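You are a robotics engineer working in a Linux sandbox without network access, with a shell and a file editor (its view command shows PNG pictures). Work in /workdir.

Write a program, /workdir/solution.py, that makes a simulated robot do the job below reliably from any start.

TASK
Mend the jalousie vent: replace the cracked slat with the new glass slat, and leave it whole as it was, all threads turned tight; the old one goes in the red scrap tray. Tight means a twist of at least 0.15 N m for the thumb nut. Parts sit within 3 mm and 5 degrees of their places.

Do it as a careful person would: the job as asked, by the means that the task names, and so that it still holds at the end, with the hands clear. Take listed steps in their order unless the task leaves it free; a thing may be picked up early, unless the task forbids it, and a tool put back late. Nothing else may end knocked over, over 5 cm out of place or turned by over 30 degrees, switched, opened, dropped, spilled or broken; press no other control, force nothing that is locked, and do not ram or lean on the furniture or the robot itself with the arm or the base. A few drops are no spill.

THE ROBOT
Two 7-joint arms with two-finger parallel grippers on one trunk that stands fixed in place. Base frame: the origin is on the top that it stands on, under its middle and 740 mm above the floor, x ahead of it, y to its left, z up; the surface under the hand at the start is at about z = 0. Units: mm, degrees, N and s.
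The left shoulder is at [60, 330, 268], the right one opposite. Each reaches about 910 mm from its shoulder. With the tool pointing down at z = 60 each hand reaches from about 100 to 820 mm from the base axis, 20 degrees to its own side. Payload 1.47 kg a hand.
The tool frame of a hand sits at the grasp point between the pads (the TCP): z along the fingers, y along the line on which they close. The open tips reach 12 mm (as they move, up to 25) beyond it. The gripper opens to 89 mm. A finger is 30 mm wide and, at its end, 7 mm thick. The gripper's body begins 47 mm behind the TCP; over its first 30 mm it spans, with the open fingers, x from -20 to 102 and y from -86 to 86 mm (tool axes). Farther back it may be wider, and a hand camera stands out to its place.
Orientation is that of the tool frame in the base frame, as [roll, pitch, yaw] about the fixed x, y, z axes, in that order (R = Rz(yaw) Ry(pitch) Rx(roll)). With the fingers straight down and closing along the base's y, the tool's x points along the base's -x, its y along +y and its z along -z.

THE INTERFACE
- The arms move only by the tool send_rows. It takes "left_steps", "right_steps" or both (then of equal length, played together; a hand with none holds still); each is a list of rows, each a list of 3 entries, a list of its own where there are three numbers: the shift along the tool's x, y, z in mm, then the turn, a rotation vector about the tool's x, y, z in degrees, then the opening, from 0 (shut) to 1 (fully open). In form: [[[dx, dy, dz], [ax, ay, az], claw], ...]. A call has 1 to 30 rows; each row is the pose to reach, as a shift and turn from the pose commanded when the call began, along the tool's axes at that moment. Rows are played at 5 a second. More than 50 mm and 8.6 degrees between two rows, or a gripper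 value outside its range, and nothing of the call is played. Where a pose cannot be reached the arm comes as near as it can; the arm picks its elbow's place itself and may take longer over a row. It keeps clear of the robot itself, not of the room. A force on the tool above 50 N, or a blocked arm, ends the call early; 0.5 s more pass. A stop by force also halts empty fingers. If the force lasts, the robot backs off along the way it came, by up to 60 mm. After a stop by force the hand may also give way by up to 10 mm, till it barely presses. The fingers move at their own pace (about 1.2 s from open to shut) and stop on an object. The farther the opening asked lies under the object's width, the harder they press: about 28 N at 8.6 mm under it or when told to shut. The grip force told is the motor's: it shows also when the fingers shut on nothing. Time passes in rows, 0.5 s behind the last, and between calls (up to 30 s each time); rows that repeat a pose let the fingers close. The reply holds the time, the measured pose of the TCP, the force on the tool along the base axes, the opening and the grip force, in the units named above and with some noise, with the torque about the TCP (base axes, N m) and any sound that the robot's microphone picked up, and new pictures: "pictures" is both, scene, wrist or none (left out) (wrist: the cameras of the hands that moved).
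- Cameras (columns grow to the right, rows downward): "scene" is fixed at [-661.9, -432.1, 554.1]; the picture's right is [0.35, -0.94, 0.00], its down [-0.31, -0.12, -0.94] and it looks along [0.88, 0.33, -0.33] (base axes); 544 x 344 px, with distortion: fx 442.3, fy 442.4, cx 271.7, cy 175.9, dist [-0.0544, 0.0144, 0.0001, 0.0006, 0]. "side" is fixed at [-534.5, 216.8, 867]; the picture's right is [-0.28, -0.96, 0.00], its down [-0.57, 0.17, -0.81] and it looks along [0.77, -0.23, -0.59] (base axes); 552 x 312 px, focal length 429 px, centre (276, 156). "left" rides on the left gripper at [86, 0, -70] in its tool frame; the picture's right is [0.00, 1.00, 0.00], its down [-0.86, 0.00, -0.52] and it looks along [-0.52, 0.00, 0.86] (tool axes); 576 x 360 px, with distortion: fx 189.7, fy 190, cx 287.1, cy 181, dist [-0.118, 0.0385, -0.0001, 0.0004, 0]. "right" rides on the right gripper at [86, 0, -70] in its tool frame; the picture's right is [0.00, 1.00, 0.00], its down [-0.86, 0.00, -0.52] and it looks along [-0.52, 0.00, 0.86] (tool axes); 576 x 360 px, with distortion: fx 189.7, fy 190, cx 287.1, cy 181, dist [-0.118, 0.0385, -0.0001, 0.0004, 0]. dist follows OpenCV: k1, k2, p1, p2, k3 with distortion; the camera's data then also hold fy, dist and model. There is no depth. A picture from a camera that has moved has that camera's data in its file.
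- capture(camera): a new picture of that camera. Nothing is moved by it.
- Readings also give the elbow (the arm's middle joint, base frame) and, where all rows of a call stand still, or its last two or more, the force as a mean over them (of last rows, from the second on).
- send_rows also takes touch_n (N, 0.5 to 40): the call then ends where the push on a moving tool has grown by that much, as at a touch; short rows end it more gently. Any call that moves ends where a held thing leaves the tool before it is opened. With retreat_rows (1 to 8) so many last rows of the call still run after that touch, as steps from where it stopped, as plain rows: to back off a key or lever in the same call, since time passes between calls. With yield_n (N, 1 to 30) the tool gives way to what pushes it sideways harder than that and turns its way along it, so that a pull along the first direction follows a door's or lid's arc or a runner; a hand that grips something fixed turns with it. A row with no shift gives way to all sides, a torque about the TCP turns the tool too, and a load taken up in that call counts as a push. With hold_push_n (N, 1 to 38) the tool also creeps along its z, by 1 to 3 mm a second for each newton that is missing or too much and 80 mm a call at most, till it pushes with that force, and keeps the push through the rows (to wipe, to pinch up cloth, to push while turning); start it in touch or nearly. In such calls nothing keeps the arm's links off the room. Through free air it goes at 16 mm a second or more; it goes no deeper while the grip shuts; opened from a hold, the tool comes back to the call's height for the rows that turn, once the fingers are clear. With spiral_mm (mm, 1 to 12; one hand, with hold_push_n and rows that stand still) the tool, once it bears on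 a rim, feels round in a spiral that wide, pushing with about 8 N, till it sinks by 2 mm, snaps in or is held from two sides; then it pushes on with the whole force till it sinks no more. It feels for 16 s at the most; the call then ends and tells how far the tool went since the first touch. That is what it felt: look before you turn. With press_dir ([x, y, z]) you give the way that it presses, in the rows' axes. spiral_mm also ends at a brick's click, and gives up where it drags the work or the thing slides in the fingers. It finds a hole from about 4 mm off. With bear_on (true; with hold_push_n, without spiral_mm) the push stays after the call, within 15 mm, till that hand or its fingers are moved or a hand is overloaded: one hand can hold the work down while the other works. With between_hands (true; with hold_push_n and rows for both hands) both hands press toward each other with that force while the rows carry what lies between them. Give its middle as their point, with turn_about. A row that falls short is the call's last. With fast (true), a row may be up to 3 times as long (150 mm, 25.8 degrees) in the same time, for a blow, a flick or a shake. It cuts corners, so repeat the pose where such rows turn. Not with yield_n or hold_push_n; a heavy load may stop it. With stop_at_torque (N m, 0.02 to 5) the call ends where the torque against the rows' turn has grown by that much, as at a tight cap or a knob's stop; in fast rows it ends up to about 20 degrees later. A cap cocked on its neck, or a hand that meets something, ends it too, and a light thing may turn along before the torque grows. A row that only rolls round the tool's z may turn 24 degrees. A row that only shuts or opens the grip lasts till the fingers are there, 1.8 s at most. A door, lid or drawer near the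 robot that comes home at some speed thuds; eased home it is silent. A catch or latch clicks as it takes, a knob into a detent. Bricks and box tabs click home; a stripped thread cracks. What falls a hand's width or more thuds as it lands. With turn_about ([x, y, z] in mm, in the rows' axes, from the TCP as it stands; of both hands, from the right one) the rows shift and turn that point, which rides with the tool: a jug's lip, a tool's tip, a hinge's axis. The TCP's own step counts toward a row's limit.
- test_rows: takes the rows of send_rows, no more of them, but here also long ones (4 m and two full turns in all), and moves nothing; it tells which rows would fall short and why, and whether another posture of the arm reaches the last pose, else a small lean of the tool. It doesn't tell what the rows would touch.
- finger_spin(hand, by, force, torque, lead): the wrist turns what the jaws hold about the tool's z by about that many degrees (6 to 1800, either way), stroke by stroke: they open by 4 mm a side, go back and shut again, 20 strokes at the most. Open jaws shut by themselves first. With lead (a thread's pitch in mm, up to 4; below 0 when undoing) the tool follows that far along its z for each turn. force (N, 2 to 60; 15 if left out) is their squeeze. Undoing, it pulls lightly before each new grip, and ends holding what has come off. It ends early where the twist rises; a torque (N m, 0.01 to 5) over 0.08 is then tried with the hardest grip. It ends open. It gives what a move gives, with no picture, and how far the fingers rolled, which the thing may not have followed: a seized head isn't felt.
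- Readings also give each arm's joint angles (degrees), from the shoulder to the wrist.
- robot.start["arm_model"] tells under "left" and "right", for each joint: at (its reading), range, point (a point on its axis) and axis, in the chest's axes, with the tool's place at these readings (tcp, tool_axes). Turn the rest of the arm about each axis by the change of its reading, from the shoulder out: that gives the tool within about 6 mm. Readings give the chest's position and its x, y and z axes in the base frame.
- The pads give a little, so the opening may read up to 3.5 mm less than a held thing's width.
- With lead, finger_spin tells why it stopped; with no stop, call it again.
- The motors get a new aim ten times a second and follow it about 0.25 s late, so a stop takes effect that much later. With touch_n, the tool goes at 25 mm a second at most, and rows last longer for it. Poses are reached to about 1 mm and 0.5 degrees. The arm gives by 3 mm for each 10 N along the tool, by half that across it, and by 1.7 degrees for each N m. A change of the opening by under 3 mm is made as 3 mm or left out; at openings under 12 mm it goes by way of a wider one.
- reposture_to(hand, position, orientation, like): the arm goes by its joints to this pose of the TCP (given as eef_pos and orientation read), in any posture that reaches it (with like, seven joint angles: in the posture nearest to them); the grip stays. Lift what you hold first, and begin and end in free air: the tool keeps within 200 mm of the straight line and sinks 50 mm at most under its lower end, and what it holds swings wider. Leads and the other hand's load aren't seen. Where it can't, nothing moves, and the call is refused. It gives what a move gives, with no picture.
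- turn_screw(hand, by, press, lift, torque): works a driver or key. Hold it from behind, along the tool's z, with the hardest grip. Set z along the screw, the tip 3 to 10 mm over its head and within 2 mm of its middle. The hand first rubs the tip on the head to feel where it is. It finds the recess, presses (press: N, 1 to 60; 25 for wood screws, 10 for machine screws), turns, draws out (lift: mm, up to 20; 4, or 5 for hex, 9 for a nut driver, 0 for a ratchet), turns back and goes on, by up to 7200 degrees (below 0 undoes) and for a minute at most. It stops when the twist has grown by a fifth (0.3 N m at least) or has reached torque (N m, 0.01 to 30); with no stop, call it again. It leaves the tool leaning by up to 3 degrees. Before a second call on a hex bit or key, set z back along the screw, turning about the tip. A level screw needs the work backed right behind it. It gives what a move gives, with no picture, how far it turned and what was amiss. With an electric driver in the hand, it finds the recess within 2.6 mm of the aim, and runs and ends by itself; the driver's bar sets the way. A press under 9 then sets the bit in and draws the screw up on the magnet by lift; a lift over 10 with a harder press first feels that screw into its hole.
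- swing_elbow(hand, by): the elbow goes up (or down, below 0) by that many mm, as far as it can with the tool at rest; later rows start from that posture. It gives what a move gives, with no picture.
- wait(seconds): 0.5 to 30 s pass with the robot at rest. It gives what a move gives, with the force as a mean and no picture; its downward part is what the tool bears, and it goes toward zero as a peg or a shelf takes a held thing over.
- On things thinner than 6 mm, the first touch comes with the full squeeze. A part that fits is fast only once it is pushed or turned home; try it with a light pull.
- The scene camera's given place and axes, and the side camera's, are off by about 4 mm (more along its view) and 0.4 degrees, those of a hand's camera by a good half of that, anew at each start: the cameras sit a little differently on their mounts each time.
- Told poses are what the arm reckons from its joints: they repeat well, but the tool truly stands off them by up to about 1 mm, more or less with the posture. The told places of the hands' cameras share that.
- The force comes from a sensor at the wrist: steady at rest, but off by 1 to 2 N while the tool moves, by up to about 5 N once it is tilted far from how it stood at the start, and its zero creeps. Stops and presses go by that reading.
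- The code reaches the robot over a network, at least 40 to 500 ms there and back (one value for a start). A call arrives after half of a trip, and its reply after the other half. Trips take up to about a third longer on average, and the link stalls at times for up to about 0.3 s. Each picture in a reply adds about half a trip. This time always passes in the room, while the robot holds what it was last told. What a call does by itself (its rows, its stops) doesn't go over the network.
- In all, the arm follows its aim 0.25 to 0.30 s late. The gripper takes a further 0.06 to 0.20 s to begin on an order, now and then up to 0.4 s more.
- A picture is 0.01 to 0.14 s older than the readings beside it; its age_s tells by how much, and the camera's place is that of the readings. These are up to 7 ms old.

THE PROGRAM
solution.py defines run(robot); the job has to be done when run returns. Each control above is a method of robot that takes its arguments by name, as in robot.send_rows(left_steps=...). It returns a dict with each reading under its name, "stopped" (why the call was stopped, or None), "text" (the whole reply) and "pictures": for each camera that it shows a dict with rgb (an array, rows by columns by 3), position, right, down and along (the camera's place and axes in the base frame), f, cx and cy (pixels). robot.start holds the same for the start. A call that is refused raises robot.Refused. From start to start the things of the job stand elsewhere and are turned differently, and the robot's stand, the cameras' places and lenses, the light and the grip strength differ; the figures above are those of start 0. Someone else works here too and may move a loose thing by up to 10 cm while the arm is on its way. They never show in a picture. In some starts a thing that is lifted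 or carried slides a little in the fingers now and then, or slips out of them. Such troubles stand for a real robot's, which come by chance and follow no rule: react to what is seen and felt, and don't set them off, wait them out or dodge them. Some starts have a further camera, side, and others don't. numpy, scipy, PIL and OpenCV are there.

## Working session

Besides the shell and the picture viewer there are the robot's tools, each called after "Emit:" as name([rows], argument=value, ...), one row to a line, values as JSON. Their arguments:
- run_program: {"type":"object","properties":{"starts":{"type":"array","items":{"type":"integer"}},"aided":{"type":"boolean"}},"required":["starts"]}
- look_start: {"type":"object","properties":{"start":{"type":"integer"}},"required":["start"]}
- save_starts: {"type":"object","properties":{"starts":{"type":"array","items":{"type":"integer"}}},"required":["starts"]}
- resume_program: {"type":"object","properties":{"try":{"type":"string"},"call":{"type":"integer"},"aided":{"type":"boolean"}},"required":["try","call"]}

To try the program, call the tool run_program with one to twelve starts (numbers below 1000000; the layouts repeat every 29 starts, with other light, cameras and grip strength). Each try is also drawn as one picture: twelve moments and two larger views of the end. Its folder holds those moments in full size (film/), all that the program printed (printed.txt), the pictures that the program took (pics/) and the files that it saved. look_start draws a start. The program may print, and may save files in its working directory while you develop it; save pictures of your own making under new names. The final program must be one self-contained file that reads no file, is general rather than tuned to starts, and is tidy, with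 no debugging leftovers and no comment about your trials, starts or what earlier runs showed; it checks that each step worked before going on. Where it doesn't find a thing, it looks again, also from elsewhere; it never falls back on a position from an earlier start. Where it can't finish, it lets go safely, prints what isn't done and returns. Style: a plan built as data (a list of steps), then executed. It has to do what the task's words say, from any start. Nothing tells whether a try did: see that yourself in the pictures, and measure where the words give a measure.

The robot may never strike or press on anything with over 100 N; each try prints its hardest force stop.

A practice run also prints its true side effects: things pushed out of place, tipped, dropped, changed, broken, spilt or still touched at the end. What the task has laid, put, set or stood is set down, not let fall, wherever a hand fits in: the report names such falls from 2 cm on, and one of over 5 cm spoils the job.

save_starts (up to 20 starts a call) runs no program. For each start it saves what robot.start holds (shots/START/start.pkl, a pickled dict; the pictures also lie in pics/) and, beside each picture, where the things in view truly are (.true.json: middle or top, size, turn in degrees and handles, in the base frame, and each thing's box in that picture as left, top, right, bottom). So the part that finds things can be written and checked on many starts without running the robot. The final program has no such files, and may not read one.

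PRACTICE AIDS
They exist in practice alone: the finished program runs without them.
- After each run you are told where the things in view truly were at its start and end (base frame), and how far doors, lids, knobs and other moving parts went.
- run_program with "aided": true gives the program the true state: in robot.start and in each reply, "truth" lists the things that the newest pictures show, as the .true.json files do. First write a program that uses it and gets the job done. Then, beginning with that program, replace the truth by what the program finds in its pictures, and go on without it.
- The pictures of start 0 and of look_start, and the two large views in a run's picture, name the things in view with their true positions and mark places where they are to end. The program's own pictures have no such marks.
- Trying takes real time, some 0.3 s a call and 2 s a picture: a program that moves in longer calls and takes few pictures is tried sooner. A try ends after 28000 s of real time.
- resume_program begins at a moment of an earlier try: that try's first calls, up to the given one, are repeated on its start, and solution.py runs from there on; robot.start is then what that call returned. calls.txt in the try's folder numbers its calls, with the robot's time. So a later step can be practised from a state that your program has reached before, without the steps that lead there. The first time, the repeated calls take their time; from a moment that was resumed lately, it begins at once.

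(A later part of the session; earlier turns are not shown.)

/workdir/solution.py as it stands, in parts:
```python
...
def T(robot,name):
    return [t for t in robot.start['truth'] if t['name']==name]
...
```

```bash
cd /workdir; ls runs; cut -c1-230 $(ls -d runs/* | tail -1)/printed.txt
```

```text
003_start0
004_start0
005_start0
 t 197.5 [286.9, -63.7, 160.1] [-178.5, -1.0, -155.7] F [0.2, -0.2, -0.7] M [0.04, 0.03, 0.01] gap 28.0 27.6 J [94.1, -22.8, -42.5, 145.1, -19.6, 55.4, -138.6]  
 t 203.1 [329.9, -219.7, 160.0] [-179.9, 0.2, 24.5] F [0.4, 0.0, -0.9] M [0.0, 0.07, 0.01] gap 27.6 27.5 J [41.9, -32.8, -19.6, 156.9, -12.6, 55.2, 8.0]  
 t 205.2 [330.6, -220.4, 40.0] [-179.8, 0.0, 24.6] F [0.4, 0.2, -0.7] M [-0.03, 0.06, 0.01] gap 27.3 28.0 J [43.7, -10.4, -24.2, 164.9, -9.8, 25.0, 4.2]  
 t 207.0 [330.8, -219.6, 25.6] [-179.9, 0.0, 24.6] F [0.3, -0.3, -0.5] M [0.05, 0.05, 0.01] gap 27.3 28.0 J [44.9, -6.4, -24.6, 165.0, -7.0, 21.0, 2.4] STOP stopped in row 5 (right hand): the force on the tool changed by as much a
   >> right joints allow a turn about the tool's z of: [180.0, -220.0] | stopped in row 5 (right hand): the force on the tool changed by as much as was asked; the commanded pose now lies on the row's line, as far along as the tool
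grip t 208.3 [330.8, -219.6, 25.6] [-179.9, 0.0, 24.6] F [0.2, -0.3, 0.1] M [0.05, 0.04, 0.02] gap 50.0 0.1 J [44.9, -6.4, -24.6, 165.0, -7.0, 21.0, 2.4]  
   T thumb nut [330.0, -220.0, 8.0] -143.0 0 [0.0, 16.0]
   T thumb nut [551.0, 56.0, 100.0] 25.0 0 [92.0, 108.0]
 t 210.3 [329.7, -220.4, 170.3] [-179.9, -0.1, 24.5] F [0.5, -0.3, 0.2] M [0.05, 0.07, 0.01] gap 50.0 0.0 J [39.9, -33.9, -17.4, 156.1, -11.4, 57.0, 7.0]  
 t 213.5 [550.4, 56.5, 168.4] [-179.9, 0.1, 24.5] F [0.2, -0.4, -0.1] M [0.07, 0.03, 0.0] gap 50.0 0.1 J [47.7, 33.9, -13.0, 80.7, 8.0, 66.4, 9.1]  
 t 215.0 [550.7, 56.2, 120.5] [-179.8, 0.0, 24.6] F [0.3, -0.3, -0.2] M [0.04, 0.05, 0.01] gap 50.0 0.2 J [47.3, 36.5, -12.2, 84.6, 8.5, 59.9, 8.6]  
 t 215.0 [550.7, 56.2, 120.5] [-179.8, 0.0, 24.6] F [0.3, -0.3, -0.2] M [0.04, 0.05, 0.01] gap 50.0 0.2 J [47.3, 36.5, -12.2, 84.6, 8.5, 59.9, 8.6]  
grip t 217.1 [550.5, 56.7, 120.7] [180.0, 0.0, 24.6] F [0.3, 0.0, -0.2] M [0.1, 0.04, -0.04] gap 28.0 21.8 J [47.5, 36.5, -12.2, 84.4, 8.4, 60.0, 8.8]  
roll t 219.1 [550.2, 56.6, 121.2] [-180.0, 0.1, 144.5] F [-0.1, 0.3, 0.0] M [0.06, 0.05, 0.02] gap 28.0 22.0 J [31.2, 36.1, 9.4, 84.7, -6.5, 59.6, -102.4]  
roll t 221.8 [553.7, 51.3, 120.0] [179.8, -0.3, -112.1] F [-1.0, -3.7, -0.1] M [0.02, 0.02, 0.0] gap 28.0 20.7 J [-7.5, 85.3, 99.8, 79.1, -86.9, 100.7, -175.6]  
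pull t 223.6 [553.7, 51.7, 120.0] [179.8, -0.5, -112.0] F [-0.8, 0.0, -0.1] M [0.02, 0.04, 0.03] gap 28.0 20.6 J [-7.1, 86.1, 100.8, 78.8, -88.0, 101.8, -175.8] STOP stopped in row 3 (right hand): the force on the tool changed by 
   T thumb nut [330.0, -220.0, 8.0] -143.0 0 [0.0, 16.0]
   T thumb nut [554.0, 52.0, 101.0] -115.0 0 [93.0, 109.0]
 t 224.8 [553.7, 51.7, 120.0] [179.8, -0.5, -112.0] F [0.0, -0.3, -0.1] M [0.06, 0.04, 0.03] gap 28.0 20.7 J [-7.1, 86.0, 100.7, 78.7, -87.9, 101.8, -175.7]  
grip t 226.1 [553.7, 51.7, 120.0] [179.8, -0.5, -112.0] F [0.3, -0.4, -0.1] M [0.05, 0.04, 0.01] gap 39.9 0.0 J [-7.1, 86.0, 100.7, 78.7, -87.9, 101.8, -175.7]  
back t 229.3 [553.4, 51.9, 120.4] [179.7, 0.5, 7.8] F [0.5, -0.3, 0.0] M [0.04, 0.07, 0.02] gap 39.9 0.1 J [-7.3, 84.2, 98.7, 78.6, -85.7, 100.1, 64.4]  
grip t 231.3 [553.5, 51.9, 120.2] [179.8, 0.4, 7.9] F [0.5, -0.1, 0.0] M [0.08, 0.09, -0.01] gap 28.0 22.4 J [-7.4, 84.2, 98.7, 78.8, -85.7, 100.0, 64.3]  
roll t 233.4 [553.8, 51.8, 120.4] [-179.6, 0.2, 127.8] F [0.6, -0.5, 0.3] M [0.05, 0.05, -0.01] gap 28.0 22.4 J [-7.2, 85.3, 99.9, 78.7, -87.2, 101.1, -55.6]  
roll t 235.3 [553.8, 52.2, 120.6] [180.0, -0.6, -112.6] F [0.4, -0.2, 0.3] M [0.06, 0.06, 0.03] gap 28.0 22.0 J [-6.8, 86.1, 100.9, 78.5, -88.2, 102.0, -175.2]  
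pull t 236.7 [553.8, 52.2, 120.6] [179.9, -0.6, -112.7] F [0.3, -0.6, -0.1] M [0.07, 0.08, 0.03] gap 28.0 21.6 J [-6.8, 86.0, 100.8, 78.5, -88.1, 101.9, -175.1] STOP stopped in row 3 (right hand): the force on the tool changed by 
   T thumb nut [330.0, -220.0, 8.0] -143.0 0 [0.0, 16.0]
   T thumb nut [554.0, 52.0, 102.0] 124.0 0 [94.0, 110.0]
 t 237.9 [553.8, 52.2, 120.6] [179.9, -0.6, -112.7] F [0.4, -0.4, 0.0] M [0.06, 0.07, 0.03] gap 28.0 21.8 J [-6.8, 86.0, 100.8, 78.5, -88.1, 102.0, -175.1]  
grip t 239.2 [553.8, 52.2, 120.5] [179.9, -0.6, -112.7] F [0.5, -0.2, -0.1] M [0.05, 0.07, 0.01] gap 39.9 0.1 J [-6.8, 86.0, 100.8, 78.5, -88.1, 102.0, -175.1]  
back t 242.6 [553.5, 51.3, 120.4] [179.8, 0.5, 7.3] F [0.5, -0.1, 0.1] M [0.02, 0.08, 0.01] gap 39.9 0.0 J [-7.6, 83.8, 98.2, 78.9, -85.1, 99.6, 64.9]  
grip t 244.6 [553.3, 52.0, 120.3] [179.7, 0.4, 7.3] F [0.5, -0.3, 0.0] M [0.06, 0.06, 0.0] gap 28.0 21.7 J [-7.4, 83.8, 98.1, 78.8, -85.1, 99.6, 64.9]  
roll t 246.6 [553.9, 51.8, 120.5] [-179.6, 0.2, 127.6] F [0.8, -0.7, -0.2] M [0.17, -0.1, 0.02] gap 27.6 21.9 J [-7.2, 85.1, 99.7, 78.7, -87.0, 101.0, -55.4]  
roll t 248.6 [553.8, 52.2, 120.9] [180.0, -0.3, -112.2] F [3.2, 3.3, -0.2] M [0.1, 0.02, -0.02] gap 27.6 22.1 J [-7.1, 86.0, 100.9, 78.9, -88.1, 101.7, -175.4]  
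pull t 250.4 [553.8, 52.2, 120.9] [-180.0, -0.4, -112.2] F [0.5, -0.2, -0.1] M [0.06, 0.07, 0.02] gap 27.6 21.2 J [-7.0, 85.9, 100.7, 78.8, -87.9, 101.6, -175.5] STOP stopped in row 4 (right hand): the force on the tool changed by
   T thumb nut [330.0, -220.0, 8.0] -143.0 0 [0.0, 16.0]
   T thumb nut [554.0, 52.0, 102.0] 4.0 0 [94.0, 110.0]
 t 251.6 [553.8, 52.2, 120.9] [180.0, -0.4, -112.6] F [0.4, -0.4, -0.2] M [0.05, 0.06, 0.03] gap 27.6 21.4 J [-7.1, 85.9, 100.7, 78.8, -87.9, 101.6, -175.1]  
grip t 252.9 [553.1, 51.7, 121.1] [180.0, -0.4, -112.6] F [0.3, -0.3, -0.1] M [0.05, 0.04, 0.01] gap 39.5 0.1 J [-7.2, 85.9, 100.6, 79.1, -87.8, 101.6, -175.0]  
back t 256.1 [553.3, 51.8, 121.2] [179.6, 0.4, 7.1] F [0.1, -0.1, -0.5] M [0.03, 0.02, 0.02] gap 39.9 0.1 J [-7.4, 83.5, 97.9, 78.6, -84.9, 99.6, 65.0]  
grip t 258.0 [553.2, 52.0, 120.9] [179.6, 0.5, 7.3] F [0.2, -0.2, 0.0] M [0.04, 0.02, 0.01] gap 27.6 21.6 J [-7.3, 83.5, 97.9, 78.6, -84.9, 99.5, 64.9]  
roll t 260.1 [553.8, 51.6, 121.0] [-179.6, 0.2, 127.5] F [0.0, -0.5, 0.1] M [0.03, 0.03, -0.02] gap 27.6 22.2 J [-7.3, 84.7, 99.3, 78.7, -86.5, 100.6, -55.3]  
roll t 262.1 [553.6, 52.4, 121.5] [-180.0, -0.6, -112.5] F [0.3, -0.3, -0.2] M [0.09, 0.02, 0.0] gap 27.6 21.5 J [-6.9, 85.8, 100.6, 78.5, -87.9, 101.8, -175.2]  
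pull t 263.4 [553.6, 52.4, 121.5] [-180.0, -0.6, -112.6] F [0.2, -0.5, -0.1] M [0.06, 0.04, 0.02] gap 27.6 22.2 J [-6.9, 85.7, 100.5, 78.5, -87.7, 101.7, -175.1] STOP stopped in row 3 (right hand): the force on the tool changed by
   T thumb nut [330.0, -220.0, 8.0] -143.0 0 [0.0, 16.0]
   T thumb nut [554.0, 52.0, 103.0] -118.0 0 [95.0, 111.0]
 t 264.6 [553.6, 52.4, 121.5] [-180.0, -0.6, -112.6] F [0.3, -0.5, -0.2] M [0.08, 0.03, 0.03] gap 27.6 21.4 J [-6.9, 85.7, 100.5, 78.5, -87.8, 101.7, -175.1]  
grip t 265.8 [553.6, 52.4, 121.4] [-180.0, -0.6, -112.6] F [0.2, -0.4, -0.3] M [0.08, 0.02, 0.01] gap 39.5 0.1 J [-6.9, 85.7, 100.5, 78.5, -87.8, 101.7, -175.1]  
back t 268.9 [553.8, 51.6, 121.1] [179.7, 0.5, 7.1] F [0.5, -0.5, -0.1] M [0.07, 0.06, 0.01] gap 39.5 0.1 J [-7.5, 82.9, 97.3, 78.5, -84.1, 99.0, 64.9]  
grip t 271.0 [553.4, 51.8, 121.3] [179.8, 0.5, 7.7] F [0.3, -0.4, -0.1] M [0.08, 0.04, -0.01] gap 27.6 21.2 J [-7.5, 82.9, 97.3, 78.6, -84.0, 98.9, 64.3]  
roll t 272.9 [553.8, 51.7, 121.6] [-179.6, -0.1, 127.4] F [0.2, -1.0, 0.2] M [0.06, -0.01, 0.0] gap 27.6 21.5 J [-7.4, 84.6, 99.3, 78.7, -86.2, 100.4, -55.2]  
roll t 274.8 [553.7, 52.3, 122.0] [180.0, -0.4, -112.3] F [0.2, -0.3, -0.2] M [0.12, 0.04, -0.01] gap 27.6 21.1 J [-7.1, 85.5, 100.3, 78.8, -87.5, 101.4, -175.4]  
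pull t 276.2 [553.7, 52.3, 121.9] [180.0, -0.4, -112.4] F [0.1, -0.6, -0.2] M [0.11, 0.05, 0.03] gap 27.6 21.2 J [-7.1, 85.4, 100.2, 78.8, -87.4, 101.3, -175.3] STOP stopped in row 3 (right hand): the force on the tool changed by 
   T thumb nut [330.0, -220.0, 8.0] -143.0 0 [0.0, 16.0]
   T thumb nut [554.0, 52.0, 104.0] 121.0 0 [96.0, 112.0]
 t 277.4 [553.7, 52.3, 121.9] [180.0, -0.4, -112.4] F [0.4, -0.6, -0.1] M [0.12, 0.06, 0.03] gap 27.6 20.9 J [-7.1, 85.4, 100.2, 78.7, -87.4, 101.3, -175.3]  
grip t 278.7 [553.6, 52.3, 121.9] [180.0, -0.4, -112.4] F [0.2, -0.5, -0.2] M [0.1, 0.03, 0.0] gap 39.5 0.0 J [-7.1, 85.4, 100.2, 78.8, -87.4, 101.3, -175.3]  
back t 281.9 [554.1, 51.8, 121.9] [179.7, 0.4, 7.1] F [0.7, -0.5, -0.2] M [0.08, 0.07, 0.0] gap 39.5 0.1 J [-7.6, 82.2, 96.5, 78.6, -83.3, 98.3, 64.9]  
grip t 283.8 [553.4, 52.1, 122.2] [179.7, 0.4, 7.3] F [0.2, -0.4, 0.0] M [0.06, 0.02, 0.01] gap 27.6 22.8 J [-7.5, 82.2, 96.5, 78.6, -83.3, 98.4, 64.7]  
roll t 285.7 [553.7, 51.9, 122.5] [-179.6, 0.1, 127.6] F [0.4, -0.6, -0.1] M [0.06, 0.01, -0.01] gap 27.6 22.1 J [-7.4, 84.0, 98.7, 78.7, -85.7, 100.1, -55.4]  
roll t 287.6 [554.0, 52.1, 123.0] [179.9, -0.7, -112.4] F [0.1, -0.1, 0.1] M [0.08, 0.0, -0.01] gap 27.6 22.1 J [-6.8, 85.1, 100.1, 78.3, -87.1, 101.5, -175.4]  
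pull t 289.2 [554.0, 52.1, 123.0] [180.0, -0.7, -112.6] F [0.1, -0.5, -0.2] M [0.07, 0.04, 0.02] gap 27.6 21.8 J [-6.9, 85.0, 100.0, 78.3, -86.9, 101.4, -175.3] STOP stopped in row 4 (right hand): the force on the tool changed by 
   T thumb nut [330.0, -220.0, 8.0] -143.0 0 [0.0, 16.0]
   T thumb nut [554.0, 52.0, 104.0] 0.0 0 [96.0, 112.0]
 t 290.4 [554.0, 52.1, 123.0] [180.0, -0.7, -112.6] F [0.3, -0.4, -0.1] M [0.06, 0.04, 0.02] gap 27.6 21.7 J [-6.9, 85.0, 100.0, 78.3, -87.0, 101.4, -175.3]  
grip t 291.7 [554.0, 52.1, 122.9] [180.0, -0.7, -112.5] F [0.2, -0.3, -0.2] M [0.06, 0.03, 0.0] gap 39.5 0.0 J [-6.9, 85.0, 100.0, 78.3, -87.0, 101.4, -175.3]  
back t 294.9 [553.7, 51.9, 122.9] [179.7, 0.4, 7.2] F [0.3, -0.5, -0.2] M [0.08, 0.05, 0.01] gap 39.5 0.0 J [-7.6, 81.7, 96.1, 78.7, -82.8, 97.9, 64.8]  
grip t 297.0 [553.7, 51.8, 122.8] [179.7, 0.4, 7.3] F [0.4, -0.4, -0.2] M [0.07, 0.06, 0.01] gap 27.6 21.6 J [-7.7, 81.7, 96.1, 78.7, -82.8, 97.9, 64.6]  
roll t 298.9 [554.0, 51.8, 123.1] [-179.6, 0.4, 127.3] F [0.0, -1.0, 0.0] M [0.08, 0.0, 0.0] gap 27.6 22.4 J [-7.3, 83.6, 98.4, 78.7, -85.4, 99.9, -55.1]  
roll t 300.8 [553.9, 52.0, 123.4] [180.0, -0.6, -112.7] F [0.5, -0.1, 0.4] M [0.07, 0.02, 0.0] gap 27.6 21.2 J [-7.0, 84.8, 99.8, 78.5, -86.8, 101.2, -175.1]  
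pull t 302.2 [553.9, 52.0, 123.4] [180.0, -0.6, -112.8] F [0.2, -0.4, -0.2] M [0.05, 0.05, 0.03] gap 27.6 22.0 J [-7.0, 84.7, 99.7, 78.5, -86.7, 101.1, -175.0] STOP stopped in row 3 (right hand): the force on the tool changed by a
   T thumb nut [330.0, -220.0, 8.0] -143.0 0 [0.0, 16.0]
   T thumb nut [554.0, 52.0, 105.0] -122.0 0 [97.0, 113.0]
 t 303.4 [553.9, 52.0, 123.4] [180.0, -0.6, -112.8] F [0.2, -0.4, 0.0] M [0.07, 0.04, 0.03] gap 27.6 21.3 J [-7.0, 84.7, 99.7, 78.5, -86.7, 101.1, -175.0]  
grip t 304.7 [553.9, 52.1, 123.3] [180.0, -0.6, -112.8] F [0.2, -0.6, 0.0] M [0.09, 0.04, 0.0] gap 39.5 0.1 J [-7.0, 84.7, 99.7, 78.5, -86.7, 101.1, -175.0]  
back t 307.9 [554.0, 51.6, 123.0] [179.6, 0.5, 7.2] F [0.4, -0.3, -0.3] M [0.04, 0.05, 0.0] gap 39.5 0.1 J [-7.6, 80.9, 95.2, 78.4, -81.8, 97.5, 64.5]  
grip t 309.4 [553.7, 52.1, 123.3] [179.5, 0.5, 7.4] F [0.7, 0.1, -0.1] M [0.08, 0.08, 0.0] gap 27.6 19.7 J [-7.5, 80.9, 95.2, 78.4, -81.8, 97.5, 64.5]  
roll t 311.9 [553.9, 51.9, 123.5] [-179.7, 0.1, 127.4] F [0.2, -0.2, -0.1] M [0.07, 0.04, 0.01] gap 27.3 15.9 J [-7.5, 83.1, 97.9, 78.8, -84.7, 99.4, -55.2]  
roll t 313.8 [553.8, 52.0, 123.9] [179.9, -0.6, -112.4] F [0.3, -0.1, 0.1] M [0.06, 0.03, -0.02] gap 27.3 16.0 J [-6.9, 84.6, 99.7, 78.3, -86.5, 101.1, -175.5]  
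pull t 315.2 [553.8, 51.9, 123.9] [179.9, -0.6, -112.4] F [0.2, -0.6, -0.1] M [0.09, 0.06, 0.02] gap 27.3 16.6 J [-6.9, 84.5, 99.6, 78.2, -86.3, 101.0, -175.5] STOP stopped in row 3 (right hand): the force on the tool changed by a
   T thumb nut [330.0, -220.0, 8.0] -143.0 0 [0.0, 16.0]
   T thumb nut [554.0, 52.0, 106.0] 115.0 0 [98.0, 114.0]
 t 316.4 [553.8, 51.9, 123.9] [179.9, -0.6, -112.4] F [0.3, -0.5, -0.1] M [0.09, 0.06, 0.02] gap 27.3 16.7 J [-7.0, 84.5, 99.6, 78.2, -86.3, 101.0, -175.5]  
grip t 317.7 [553.8, 51.9, 123.9] [179.8, -0.6, -112.4] F [0.4, -0.4, -0.2] M [0.08, 0.05, 0.0] gap 40.2 0.1 J [-7.0, 84.5, 99.6, 78.2, -86.3, 101.0, -175.5]  
back t 320.9 [553.9, 51.9, 124.0] [179.7, 0.4, 7.2] F [1.1, -0.4, 0.0] M [0.06, 0.12, 0.0] gap 40.2 0.2 J [-7.6, 80.5, 94.8, 78.4, -81.3, 97.0, 64.5]  
grip t 323.0 [553.8, 51.8, 123.8] [179.7, 0.5, 7.4] F [0.5, -0.6, 0.0] M [0.07, 0.08, 0.01] gap 27.3 16.8 J [-7.6, 80.4, 94.8, 78.4, -81.2, 97.1, 64.4]  
roll t 324.9 [553.7, 51.8, 124.1] [-179.6, 0.3, 127.3] F [0.0, -0.5, 0.4] M [0.09, 0.03, 0.01] gap 27.3 16.4 J [-7.4, 83.0, 97.8, 78.7, -84.6, 99.4, -55.1]  
roll t 326.9 [553.7, 51.8, 124.4] [-180.0, -0.6, -112.6] F [0.4, -0.4, 0.4] M [0.08, 0.05, 0.0] gap 27.3 16.7 J [-7.0, 84.4, 99.5, 78.3, -86.3, 101.1, -175.3]  
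pull t 328.2 [553.7, 51.8, 124.4] [180.0, -0.6, -112.7] F [0.3, -0.4, -0.1] M [0.06, 0.06, 0.03] gap 27.3 16.8 J [-7.0, 84.3, 99.4, 78.3, -86.2, 101.0, -175.2] STOP stopped in row 3 (right hand): the force on the tool changed by a
   T thumb nut [330.0, -220.0, 8.0] -143.0 0 [0.0, 16.0]
   T thumb nut [554.0, 52.0, 106.0] -6.0 0 [98.0, 114.0]
 t 329.4 [553.7, 51.8, 124.4] [180.0, -0.6, -112.7] F [0.5, -0.6, -0.3] M [0.07, 0.07, 0.02] gap 27.3 15.9 J [-7.0, 84.3, 99.4, 78.3, -86.2, 101.0, -175.2]  
grip t 330.7 [553.7, 51.8, 124.3] [180.0, -0.6, -112.7] F [0.4, -0.5, -0.1] M [0.08, 0.07, 0.01] gap 40.2 0.0 J [-7.0, 84.3, 99.4, 78.3, -86.2, 101.0, -175.2]  
back t 333.9 [554.1, 51.8, 124.7] [179.7, 0.5, 7.4] F [0.3, -0.4, 0.1] M [0.08, 0.05, 0.0] gap 40.2 0.1 J [-7.6, 80.0, 94.4, 78.3, -80.7, 96.8, 64.2]  
 t 334.8 [553.5, 52.0, 154.3] [179.7, 0.6, 7.6] F [0.6, -0.4, -0.2] M [0.07, 0.09, 0.01] gap 40.2 0.2 J [-6.7, 77.1, 95.4, 76.2, -78.3, 98.7, 63.3]  
1798568426.3741262
```

```bash
cd /workdir
cat > dev/lib1.py <<'E'
import math, time, pickle
import numpy as np, cv2
from scipy.spatial.transform import Rotation as Rot
def rz(a): return Rot.from_euler('z',a,degrees=True).as_matrix()
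def ry(a): return Rot.from_euler('y',a,degrees=True).as_matrix()
def rx(a): return Rot.from_euler('x',a,degrees=True).as_matrix()
def down(yaw): return rz(yaw)@np.diag([1.,-1,-1])
A=lambda *x:np.array(x,float)
class B:
    def __init__(s,robot):
        s.r=robot; s.last=dict(robot.start); s.grip={h:min(89,s.last[h+'_finger_gap']) for h in('left','right')}; s.log=[]
        s.cmd={h:s.pose(h) for h in('left','right')}; s.trace=[]; s.t0=time.time()
    def pose(s,h):
        return np.array(s.last[h+'_eef_pos'],float),Rot.from_euler('xyz',s.last[h+'_orientation'],degrees=True).as_matrix()
    def show(s,h,tag=''):
        l=s.last; p,R=s.pose(h); pc,Rc=s.cmd[h]
        e=Rot.from_matrix(R@Rc.T).as_rotvec(degrees=True)
        extra=[x for x in l['text'].split('\n') if not x.startswith(('left_','right_','chest','time_s','stopped','right j','left j'))]
        if tag: print(tag,'t%.0f/%.0f'%(l['time_s'],time.time()-s.t0),l[h+'_eef_pos'],'e',(p-pc).round(1),e.round(1),'F',l[h+'_wrist_force'],'M',l[h+'_moment'],'g',l[h+'_finger_gap'],l[h+'_grip_force'],'J7',l[h+'_joint angles'][6],(l.get('stopped') or '')[:90],extra or '')
    def send(s,h,poses,tag='',**kw):
        p0,R0=s.cmd[h]
        rows=[[list(map(float,R0.T@(p-p0))),list(map(float,Rot.from_matrix(R0.T@R).as_rotvec(degrees=True))),float(g/89)] for p,R,g in poses]
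        return s.raw(h,rows,tag,**kw)
    def raw(s,h,rows,tag='',**kw):
        p0,R0=s.cmd[h]; q0=s.last[h+'_joint angles']
        rep=s.r.send_rows(**{h+'_steps':rows},**kw); s.last.update(rep); s.grip[h]=rows[-1][2]*89
        s.cmd[h]=(p0+R0@A(*rows[-1][0]),R0@Rot.from_rotvec(rows[-1][1],degrees=True).as_matrix())
        if rep['stopped'] or 'hold_push_n' in kw or 'yield_n' in kw: s.cmd[h]=s.pose(h)
        s.trace.append(dict(h=h,q0=q0,p0=p0,R0=R0,rows=rows,kw=kw,rep={k:v for k,v in rep.items() if k not in('pictures','truth')}))
        s.show(h,tag); return rep
    def go(s,h,p=None,R=None,g=None,step=45,astep=8.4,hold=0,tag='',**kw):
        p0,R0=s.cmd[h]
        R=R0 if R is None else R; p=p0 if p is None else np.array(p,float); g=s.grip[h] if g is None else g
        d=p-p0; w=Rot.from_matrix(R0.T@R).as_rotvec()
        n=max(1,math.ceil(np.linalg.norm(d)/step),math.ceil(np.degrees(np.linalg.norm(w))/astep)); n=min(n,30-hold)
        P=[(p0+d*k/n,R0@Rot.from_rotvec(w*k/n).as_matrix(),g) for k in range(1,n+1)]
        return s.send(h,P+[P[-1]]*hold,tag,**kw)
    def wait(s,h,t,tag=''):
        s.last.update(s.r.wait(seconds=t)); s.show(h,tag)
    def snap(s,cam,tag=''):
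        rep=s.r.capture(camera=cam); p=rep['pictures'][cam]
        s.log.append(dict(tag=tag,cam=cam,pic=p,truth=rep.get('truth'),read={k:v for k,v in s.last.items() if k.startswith(('left','right','time'))}))
        pickle.dump(s.log,open('log.pkl','wb')); pickle.dump(s.trace,open('trace.pkl','wb'))
        return rep
def tru(rep,*names):
    print('   T',[(t['name'][:7],t.get('centre'),t['yaw'],t.get('tilt')) for t in rep.get('truth') or [] if t['name'] in names])
E
cat > dev/e4.py <<'E'
def run(robot):
    b=B(robot); h='right'
    tr=robot.start['truth']
    nuts=sorted([A(*t['centre']) for t in tr if t['name']=='thumb nut'],key=lambda p:p[0])
    c=(nuts[0]+nuts[1])/2; c[2]=0; d=nuts[1]-nuts[0]; yaw=math.degrees(math.atan2(d[1],d[0])); F=rz(yaw)
    P=lambda u,v,z:c+F@A(u,v,z)
    new=[t for t in tr if t['name']=='glass slat' and t['tilt']<5][0]; tray=[t for t in tr if t['name']=='red scrap tray'][0]
    b.go('left',[300,300,420],None)
    up=A(0,0,1)
    spots=[A(300,-200,0),A(370,-300,0)]
    def stroke(turn,lead,g,tag='',**kw):
        n=math.ceil(abs(turn)/24)
        rows=[[[0,0,0],[0,0,0],g/89]]+[[[0,0,lead*turn*k/n/360],[0,0,turn*k/n],g/89] for k in range(1,n+1)]
        return b.raw(h,rows,tag,**kw)
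    def back(turn,tag=''):
        n=math.ceil(abs(turn)/24)
        b.raw(h,[[[0,0,0],[0,0,0],36/89]]+[[[0,0,0],[0,0,turn*k/n],36/89] for k in range(1,n+1)],tag)
    for i,u in enumerate((-145,145)):
        b.go(h,P(u,0,180),down(35),g=50); b.snap(h,'n%d_hi'%i)
        b.go(h,P(u,0,120),tag='at')
        if i==0:
            for k in range(3): b.wait(h,0.5,'w')
            for dy in (0.5,0.5,-0.5,-0.5): b.go(h,b.cmd[h][0]+A(0,dy,0),tag='dy%.1f'%dy)
        b.snap(h,'n%d_a'%i); back(132); b.snap(h,'n%d_b'%i)
        for k in range(9):
            stroke(-264,1,20,'st' if k in(0,8) else '')
            if k==0: b.snap(h,'n%d_c'%i)
            if k<8: back(264)
        b.go(h,b.cmd[h][0]+up*15,touch_n=5,step=3,tag='pull')
        b.go(h,b.cmd[h][0]+up*30,down(35)); tru(b.snap(h,'n%d_off'%i),'thumb nut','jalousie frame')
        b.go(h,spots[i]+up*170); b.go(h,spots[i]+up*36); b.go(h,spots[i]+up*22,touch_n=3,step=3,tag='set')
        b.go(h,g=45); b.snap(h,'n%d_set'%i); b.go(h,spots[i]+up*170)
    b.go(h,P(0,0,150),down(yaw),g=40); b.snap(h,'bar_a')
    b.go(h,P(-145,0,135)); b.snap(h,'bar_h')
    b.go(h,P(0,0,140)); b.go(h,P(0,0,108),touch_n=4,tag='bar'); b.go(h,g=10,tag='grip'); b.snap(h,'bar_g')
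    b.go(h,P(0,0,135),step=5,tag='lift'); b.snap(h,'bar_up'); b.go(h,P(0,0,170))
    bs=P(40,-150,0) if c[1]<-2 else P(0,-160,0)
    b.go(h,bs+up*170); b.go(h,bs+up*36); b.go(h,bs+up*22,touch_n=3,step=3,tag='set'); b.go(h,g=40); b.snap(h,'bar_set'); b.go(h,bs+up*170)
    b.go(h,bs+F@A(-150,0,170)); b.go(h,bs+F@A(-150,0,70)); b.snap(h,'bar_hole'); b.go(h,bs+F@A(-150,0,170))
    b.go(h,P(-145,0,140),down(yaw+90)); b.snap(h,'stud')
    Rs=F@ry(31); zs=Rs[:,2]; cs=P(28.8,0,44.3)
    Rg=Rs@down(90)
    b.go(h,cs+zs*110,Rg,g=22); b.snap(h,'sl_a')
    b.go(h,cs+zs*40,touch_n=4,step=5,tag='sl'); b.snap(h,'sl_b'); b.go(h,g=0,tag='grip'); b.snap(h,'sl_g')
    b.go(h,cs+zs*115,step=8,tag='out'); tru(b.snap(h,'sl_out'),'cracked slat','jalousie frame'); b.go(h,b.cmd[h][0]+up*80)
    tc=A(*tray['top']); ty=(tray['yaw']+90)%180-90; Ft=rz(ty); Rt=Ft@ry(-55); zt=Rt[:,2]
    e=tc+Ft@A(42,0,2.5)
    b.go(h,e+zt*77.5+up*120,Rt@down(90)); b.snap(h,'tr_a'); b.go(h,e+zt*77.5+up*20); b.go(h,e+zt*77.5-up*3,touch_n=3,step=3,tag='tray')
    b.snap(h,'tr_b'); b.snap('side','tr_b'); b.go(h,g=14,tag='open'); b.go(h,b.cmd[h][0]+zt*30,step=4,tag='back'); tru(b.snap(h,'tr_c'),'cracked slat'); b.go(h,b.cmd[h][0]+up*150)
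    b.go(h,P(0,0,230),down(yaw+90),g=89); b.go(h,P(60,0,125)); b.snap(h,'slot1')
    b.go(h,P(70,-30,125),down(yaw+90)); b.snap(h,'slot2'); b.go(h,P(70,-60,140),Rs@down(90)); b.snap(h,'slot3')
    b.go(h,cs+zs*90,Rg); b.snap(h,'slot4'); b.go(h,P(-20,0,130),down(yaw)); b.snap(h,'slot5'); b.go(h,P(-20,0,200))
    nc=A(*new['centre']); nc[2]=47.5
    b.go(h,nc+up*150,down(new['yaw']+90),g=25); b.snap(h,'new_a'); b.go(h,nc+up*60); b.go(h,nc+up*40,touch_n=4,step=5,tag='new'); b.snap(h,'new_b'); b.go(h,g=0,tag='grip'); b.snap(h,'new_g')
    b.go(h,nc+up*80,step=10,tag='up'); b.go(h,nc+up*170); b.snap(h,'new_up')
    b.go(h,cs+zs*115+up*70,Rg); b.go(h,cs+zs*115); b.snap(h,'ins_a')
    b.go(h,cs+zs*36,touch_n=5,step=4,tag='ins'); tru(b.snap(h,'ins_b'),'glass slat')
    b.go(h,g=22); b.go(h,cs+zs*110,step=15); tru(b.snap(h,'ins_c'),'glass slat'); b.go(h,b.cmd[h][0]+up*50)
    b.go(h,bs+up*170,down(yaw),g=40); b.go(h,bs+up*27.5); b.go(h,g=10,tag='grip'); b.go(h,bs+up*170); b.go(h,P(0,0,170)); b.go(h,P(0,0,140),hold=2,tag='over'); b.snap(h,'bar_over')
    b.go(h,P(0,0,105),touch_n=5,step=3,tag='bar in'); tru(b.snap(h,'bar_in'),'keeper bar','jalousie frame'); b.go(h,g=40); b.go(h,P(0,0,170))
    for i,u in enumerate((-145,145)):
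        b.go(h,spots[i]+up*170,down(35),g=45); b.go(h,spots[i]+up*28); b.go(h,g=20,tag='grip'); b.go(h,spots[i]+up*170)
        b.go(h,P(u,0,170),down(-60)); b.go(h,P(u,0,142),down(-60),hold=2); b.snap(h,'n%d_over'%i)
        b.go(h,P(u,0,120),touch_n=3,step=2,tag='nut on'); tru(b.snap(h,'n%d_on'%i),'thumb nut')
        b.raw(h,[[[0,0,0],[0,0,37/2*k],20/89] for k in (1,2)])
        for k in range(11):
            rep=stroke(264,1,20,'st',stop_at_torque=0.2)
            tru(b.snap(h,'n%d_t'%i),'thumb nut','jalousie frame') if k in (0,1,7,8,9,10) else 0
            if rep['stopped']: break
            back(-264)
        b.wait(h,0.5,'w'); b.go(h,g=45,tag='open'); b.go(h,P(u,0,170),tag='up')
    b.go(h,P(0,0,250),down(35)); b.snap(h,'end')
E
cat dev/lib1.py dev/e4.py > solution.py
```

```text
(no output)
```

Emit:
run_program(starts=[0,15], aided=true)

```text
start 0: the program ran to its end; ended at 473 s after 238 calls; force stops 0; side effects: none; picture: runs/006_start0/film.png
truly, at the start (base frame, mm): jalousie frame middle [419.0, -4.0, 53.0], turned 24.0 degrees; glass slat middle [345.0, -37.0, 44.0], turned 24.0 degrees; glass slat middle [395.0, -14.0, 44.0], turned 24.0 degrees; glass slat middle [145.0, -6.0, 48.0], turned -5.0 degrees; glass slat middle [496.0, 31.0, 44.0], turned 24.0 degrees; keeper bar middle [419.0, -4.0, 87.0], turned 24.0 degrees; thumb nut middle [287.0, -64.0, 100.0], turned 24.0 degrees; thumb nut middle [551.0, 56.0, 100.0], turned 24.0 degrees; cracked slat middle [445.0, 9.0, 44.0], turned 24.0 degrees; red scrap tray top [708.0, -91.0, 4.0], turned 5.0 degrees; leaflet middle [590.0, 310.0, 133.0], turned 1.0 degrees; scrap tray middle [708.0, -91.0, 18.0], turned 5.0 degrees; slat holder middle [145.0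, -6.0, 17.0], turned -5.0 degrees
truly, at the end (base frame, mm): jalousie frame middle [419.0, -4.0, 53.0], turned 24.0 degrees; glass slat middle [345.0, -37.0, 44.0], turned 24.0 degrees; glass slat middle [395.0, -14.0, 44.0], turned 24.0 degrees; glass slat middle [442.0, 9.0, 96.0], turned 4.0 degrees; glass slat middle [495.0, 31.0, 44.0], turned 24.0 degrees; keeper bar middle [418.0, -4.0, 87.0], turned 24.0 degrees; thumb nut middle [287.0, -63.0, 101.0], turned -90.0 degrees; thumb nut middle [752.0, 209.0, 14.0], turned -177.0 degrees; cracked slat middle [445.0, 8.0, 44.0], turned 24.0 degrees; red scrap tray top [699.0, -92.0, 4.0], turned 5.0 degrees; leaflet middle [590.0, 310.0, 133.0], turned 1.0 degrees; scrap tray middle [699.0, -92.0, 18.0], turned 5.0 degrees
.7  0.3  0.6] [  -0.    -0.6 -171. ] F [0.1, -0.6, -0.2] M [0.1, 0.01, 0.0] g 19.6 0.1 J7 175.8  
   T [('jalousi', [419.0, -4.0, 53.0], 24.0, 0), ('thumb n', [287.0, -63.0, 101.0], -90.0, 0), ('thumb n', [752.0, 209.0, 14.0], -177.0, 90)]
st t405/591 [549.9, 57.9, 133.6] e [-0.5  0.5  1.1] [   0.2   -0.8 -170.6] F [0.1, -0.5, -0.2] M [0.09, 0.02, 0.01] g 19.6 0.1 J7 175.4  
st t412/597 [550.1, 57.8, 132.5] e [-0.3  0.4  0.7] [   0.2   -0.8 -170.6] F [0.3, -0.5, -0.2] M [0.08, 0.05, 0.0] g 19.6 0.1 J7 175.4  
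st t419/603 [549.9, 57.6, 131.5] e [-0.5  0.2  0.5] [  -0.    -0.6 -170.9] F [0.2, -0.6, -0.2] M [0.11, 0.03, 0.0] g 19.6 0.2 J7 175.6  
st t426/609 [550.1, 57.5, 131.4] e [-0.3  0.1  1.1] [ 1.000e-01 -6.000e-01 -1.708e+02] F [0.2, -0.5, -0.2] M [0.09, 0.04, 0.01] g 19.6 0.1 J7 175.5  
st t433/615 [550.1, 57.5, 130.6] e [-0.3  0.1  1. ] [ 1.000e-01 -6.000e-01 -1.707e+02] F [0.2, -0.6, -0.2] M [0.11, 0.03, 0.0] g 19.6 0.0 J7 175.3  
st t440/621 [550.1, 57.2, 129.4] e [-0.3 -0.2  0.6] [  -0.    -0.6 -170.8] F [0.3, -0.7, -0.6] M [0.14, 0.06, 0.0] g 19.6 0.0 J7 175.4  
   T [('jalousi', [419.0, -4.0, 53.0], 24.0, 0), ('thumb n', [287.0, -63.0, 101.0], -90.0, 0), ('thumb n', [752.0, 209.0, 14.0], -177.0, 90)]
st t448/628 [550.1, 57.5, 128.9] e [-0.3  0.1  0.8] [   0.    -0.8 -170.6] F [0.0, -0.6, -0.3] M [0.11, 0.0, 0.0] g 19.6 0.1 J7 175.3  
   T [('jalousi', [419.0, -4.0, 53.0], 24.0, 0), ('thumb n', [287.0, -63.0, 101.0], -90.0, 0), ('thumb n', [752.0, 209.0, 14.0], -177.0, 90)]
st t455/635 [550.5, 57.4, 128.0] e [0.1 0.  0.6] [   0.2   -0.8 -170.8] F [0.3, -0.6, -0.2] M [0.11, 0.04, 0.01] g 19.6 0.0 J7 175.4  
   T [('jalousi', [419.0, -4.0, 53.0], 24.0, 0), ('thumb n', [287.0, -63.0, 101.0], -90.0, 0), ('thumb n', [752.0, 209.0, 14.0], -177.0, 90)]
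st t463/643 [550.1, 57.5, 127.2] e [-0.3  0.1  0.6] [ 1.000e-01 -6.000e-01 -1.709e+02] F [0.2, -0.4, -0.3] M [0.08, 0.02, 0.0] g 19.6 0.0 J7 175.5  
   T [('jalousi', [419.0, -4.0, 53.0], 24.0, 0), ('thumb n', [287.0, -63.0, 101.0], -90.0, 0), ('thumb n', [752.0, 209.0, 14.0], -177.0, 90)]
w t468/647 [550.3, 57.7, 127.2] e [-0.1  0.3  0.6] [  -0.    -0.4 -170.7] F [0.3, -0.8, -0.3] M [0.14, 0.03, 0.0] g 35.7 0.2 J7 -87.8  
open t469/648 [550.3, 57.7, 127.2] e [-0.1  0.3  0.6] [  -0.    -0.4 -170.7] F [0.2, -0.7, -0.4] M [0.13, 0.04, 0.0] g 44.8 0.1 J7 -87.8  
up t470/649 [548.6, 59.2, 170.5] e [-2.4  3.2  0.5] [ 1.000e-01 -5.000e-01 -1.707e+02] F [0.4, -0.9, 0.1] M [0.16, 0.06, 0.01] g 44.8 0.0 J7 -86.3

start 15: the program ran to its end; ended at 536 s after 242 calls; force stops 1, the hardest at 84 N; side effects: none; picture: runs/006_start15/film.png
truly, at the start (base frame, mm): jalousie frame middle [452.0, 4.0, 53.0], turned 14.0 degrees; glass slat middle [373.0, -15.0, 44.0], turned 14.0 degrees; glass slat middle [427.0, -2.0, 44.0], turned 14.0 degrees; glass slat middle [202.0, 93.0, 48.0], turned 10.0 degrees; glass slat middle [533.0, 25.0, 44.0], turned 14.0 degrees; keeper bar middle [452.0, 4.0, 87.0], turned 14.0 degrees; thumb nut middle [311.0, -31.0, 100.0], turned 14.0 degrees; thumb nut middle [592.0, 40.0, 100.0], turned 14.0 degrees; cracked slat middle [480.0, 12.0, 44.0], turned 14.0 degrees; red scrap tray top [776.0, 42.0, 4.0], turned 177.0 degrees; leaflet middle [486.0, 310.0, 133.0], turned -6.0 degrees; slat holder middle [202.0, 93.0, 17.0], turned 10.0 degrees
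truly, at the end (base frame, mm): jalousie frame middle [636.0, 57.0, 53.0], turned -2.0 degrees; glass slat middle [556.0, 59.0, 44.0], turned -2.0 degrees; glass slat middle [611.0, 58.0, 44.0], turned -2.0 degrees; glass slat middle [419.0, -3.0, 3.0], turned -10.0 degrees; glass slat middle [721.0, 55.0, 44.0], turned -2.0 degrees; keeper bar middle [456.0, 10.0, 50.0], turned 16.0 degrees; thumb nut middle [261.0, -114.0, 8.0], turned 60.0 degrees; thumb nut middle [371.0, -300.0, 8.0], turned 93.0 degrees; cracked slat middle [691.0, 44.0, 45.0], turned -15.0 degrees; red scrap tray top [854.0, 45.0, 4.0], turned 178.0 degrees; slat holder middle [202.0, 93.0, 17.0], turned 10.0 degrees; leaflet middle [486.0, 310.0, 133.0], turned -6.0 degrees
M [0.08, 0.05, 0.0] g 19.6 0.1 J7 175.7  ['stops so far: 2, the hardest at 84 N']
st t477/621 [44.0, -141.5, 115.1] e [-548.1 -181.5   -1.2] [  0.2  -0.3 -76.1] F [0.0, -0.4, -0.4] M [0.04, -0.01, 0.02] g 19.6 0.1 J7 175.6  ['stops so far: 2, the hardest at 84 N']
st t485/628 [44.0, -141.9, 114.3] e [-548.1 -181.9   -1.3] [  0.2  -0.4 -76.3] F [0.1, -0.3, -0.2] M [0.04, 0.02, 0.01] g 19.6 0.0 J7 175.9  ['stops so far: 2, the hardest at 84 N']
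st t492/635 [44.5, -141.4, 113.9] e [-547.6 -181.4   -1. ] [  0.1  -0.4 -76.2] F [0.1, -0.6, -0.4] M [0.08, 0.02, 0.01] g 19.6 0.1 J7 175.8  ['stops so far: 2, the hardest at 84 N']
st t499/642 [43.7, -141.4, 113.3] e [-548.4 -181.4   -0.8] [ -0.1  -0.1 -76.2] F [-0.3, -0.2, -0.4] M [0.04, -0.04, 0.0] g 19.6 0.1 J7 175.4  ['stops so far: 2, the hardest at 84 N']
   T [('jalousi', [636.0, 57.0, 53.0], -2.0, 0), ('thumb n', [261.0, -114.0, 8.0], 60.0, 180), ('thumb n', [371.0, -300.0, 8.0], 93.0, 0)]
st t508/650 [44.1, -141.7, 112.7] e [-548.  -181.7   -0.7] [ -0.2  -0.3 -76.1] F [0.0, -0.3, -0.3] M [0.04, 0.0, 0.02] g 19.6 0.1 J7 175.4  ['stops so far: 2, the hardest at 84 N']
   T [('jalousi', [636.0, 57.0, 53.0], -2.0, 0), ('thumb n', [261.0, -114.0, 8.0], 60.0, 180), ('thumb n', [371.0, -300.0, 8.0], 93.0, 0)]
st t516/657 [43.6, -141.0, 112.4] e [-5.485e+02 -1.810e+02 -3.000e-01] [ -0.1  -0.2 -76.3] F [-0.1, -0.3, -0.2] M [0.05, -0.02, 0.01] g 19.6 0.1 J7 175.6  ['stops so far: 2, the hardest at 84 N']
   T [('jalousi', [636.0, 57.0, 53.0], -2.0, 0), ('thumb n', [261.0, -114.0, 8.0], 60.0, 180), ('thumb n', [371.0, -300.0, 8.0], 93.0, 0)]
st t524/665 [43.6, -141.5, 110.7] e [-548.5 -181.5   -1.2] [ -0.    0.  -76.1] F [0.5, -0.7, -0.1] M [0.11, 0.07, 0.02] g 19.6 0.0 J7 175.4  ['stops so far: 2, the hardest at 84 N']
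   T [('jalousi', [636.0, 57.0, 53.0], -2.0, 0), ('thumb n', [261.0, -114.0, 8.0], 60.0, 180), ('thumb n', [371.0, -300.0, 8.0], 93.0, 0)]
w t530/670 [43.1, -141.2, 111.3] e [-549.  -181.2   -0.6] [ -0.1   0.1 -75.9] F [0.0, -0.6, -0.2] M [0.08, 0.01, 0.01] g 35.6 0.1 J7 -70.0  ['stops so far: 2, the hardest at 84 N']
open t531/671 [43.9, -140.6, 111.4] e [-5.482e+02 -1.806e+02 -5.000e-01] [ -0.   -0.  -75.9] F [0.0, -0.5, -0.3] M [0.07, 0.0, 0.02] g 44.8 0.0 J7 -70.2  ['stops so far: 2, the hardest at 84 N']
up t532/672 [44.0, -141.3, 169.8] e [-5.481e+02 -1.813e+02 -2.000e-01] [  0.2   0.2 -75.9] F [-0.1, -0.3, -0.2] M [0.04, -0.01, -0.01] g 44.8 0.0 J7 -69.6  ['stops so far: 2, the hardest at 84 N']
```

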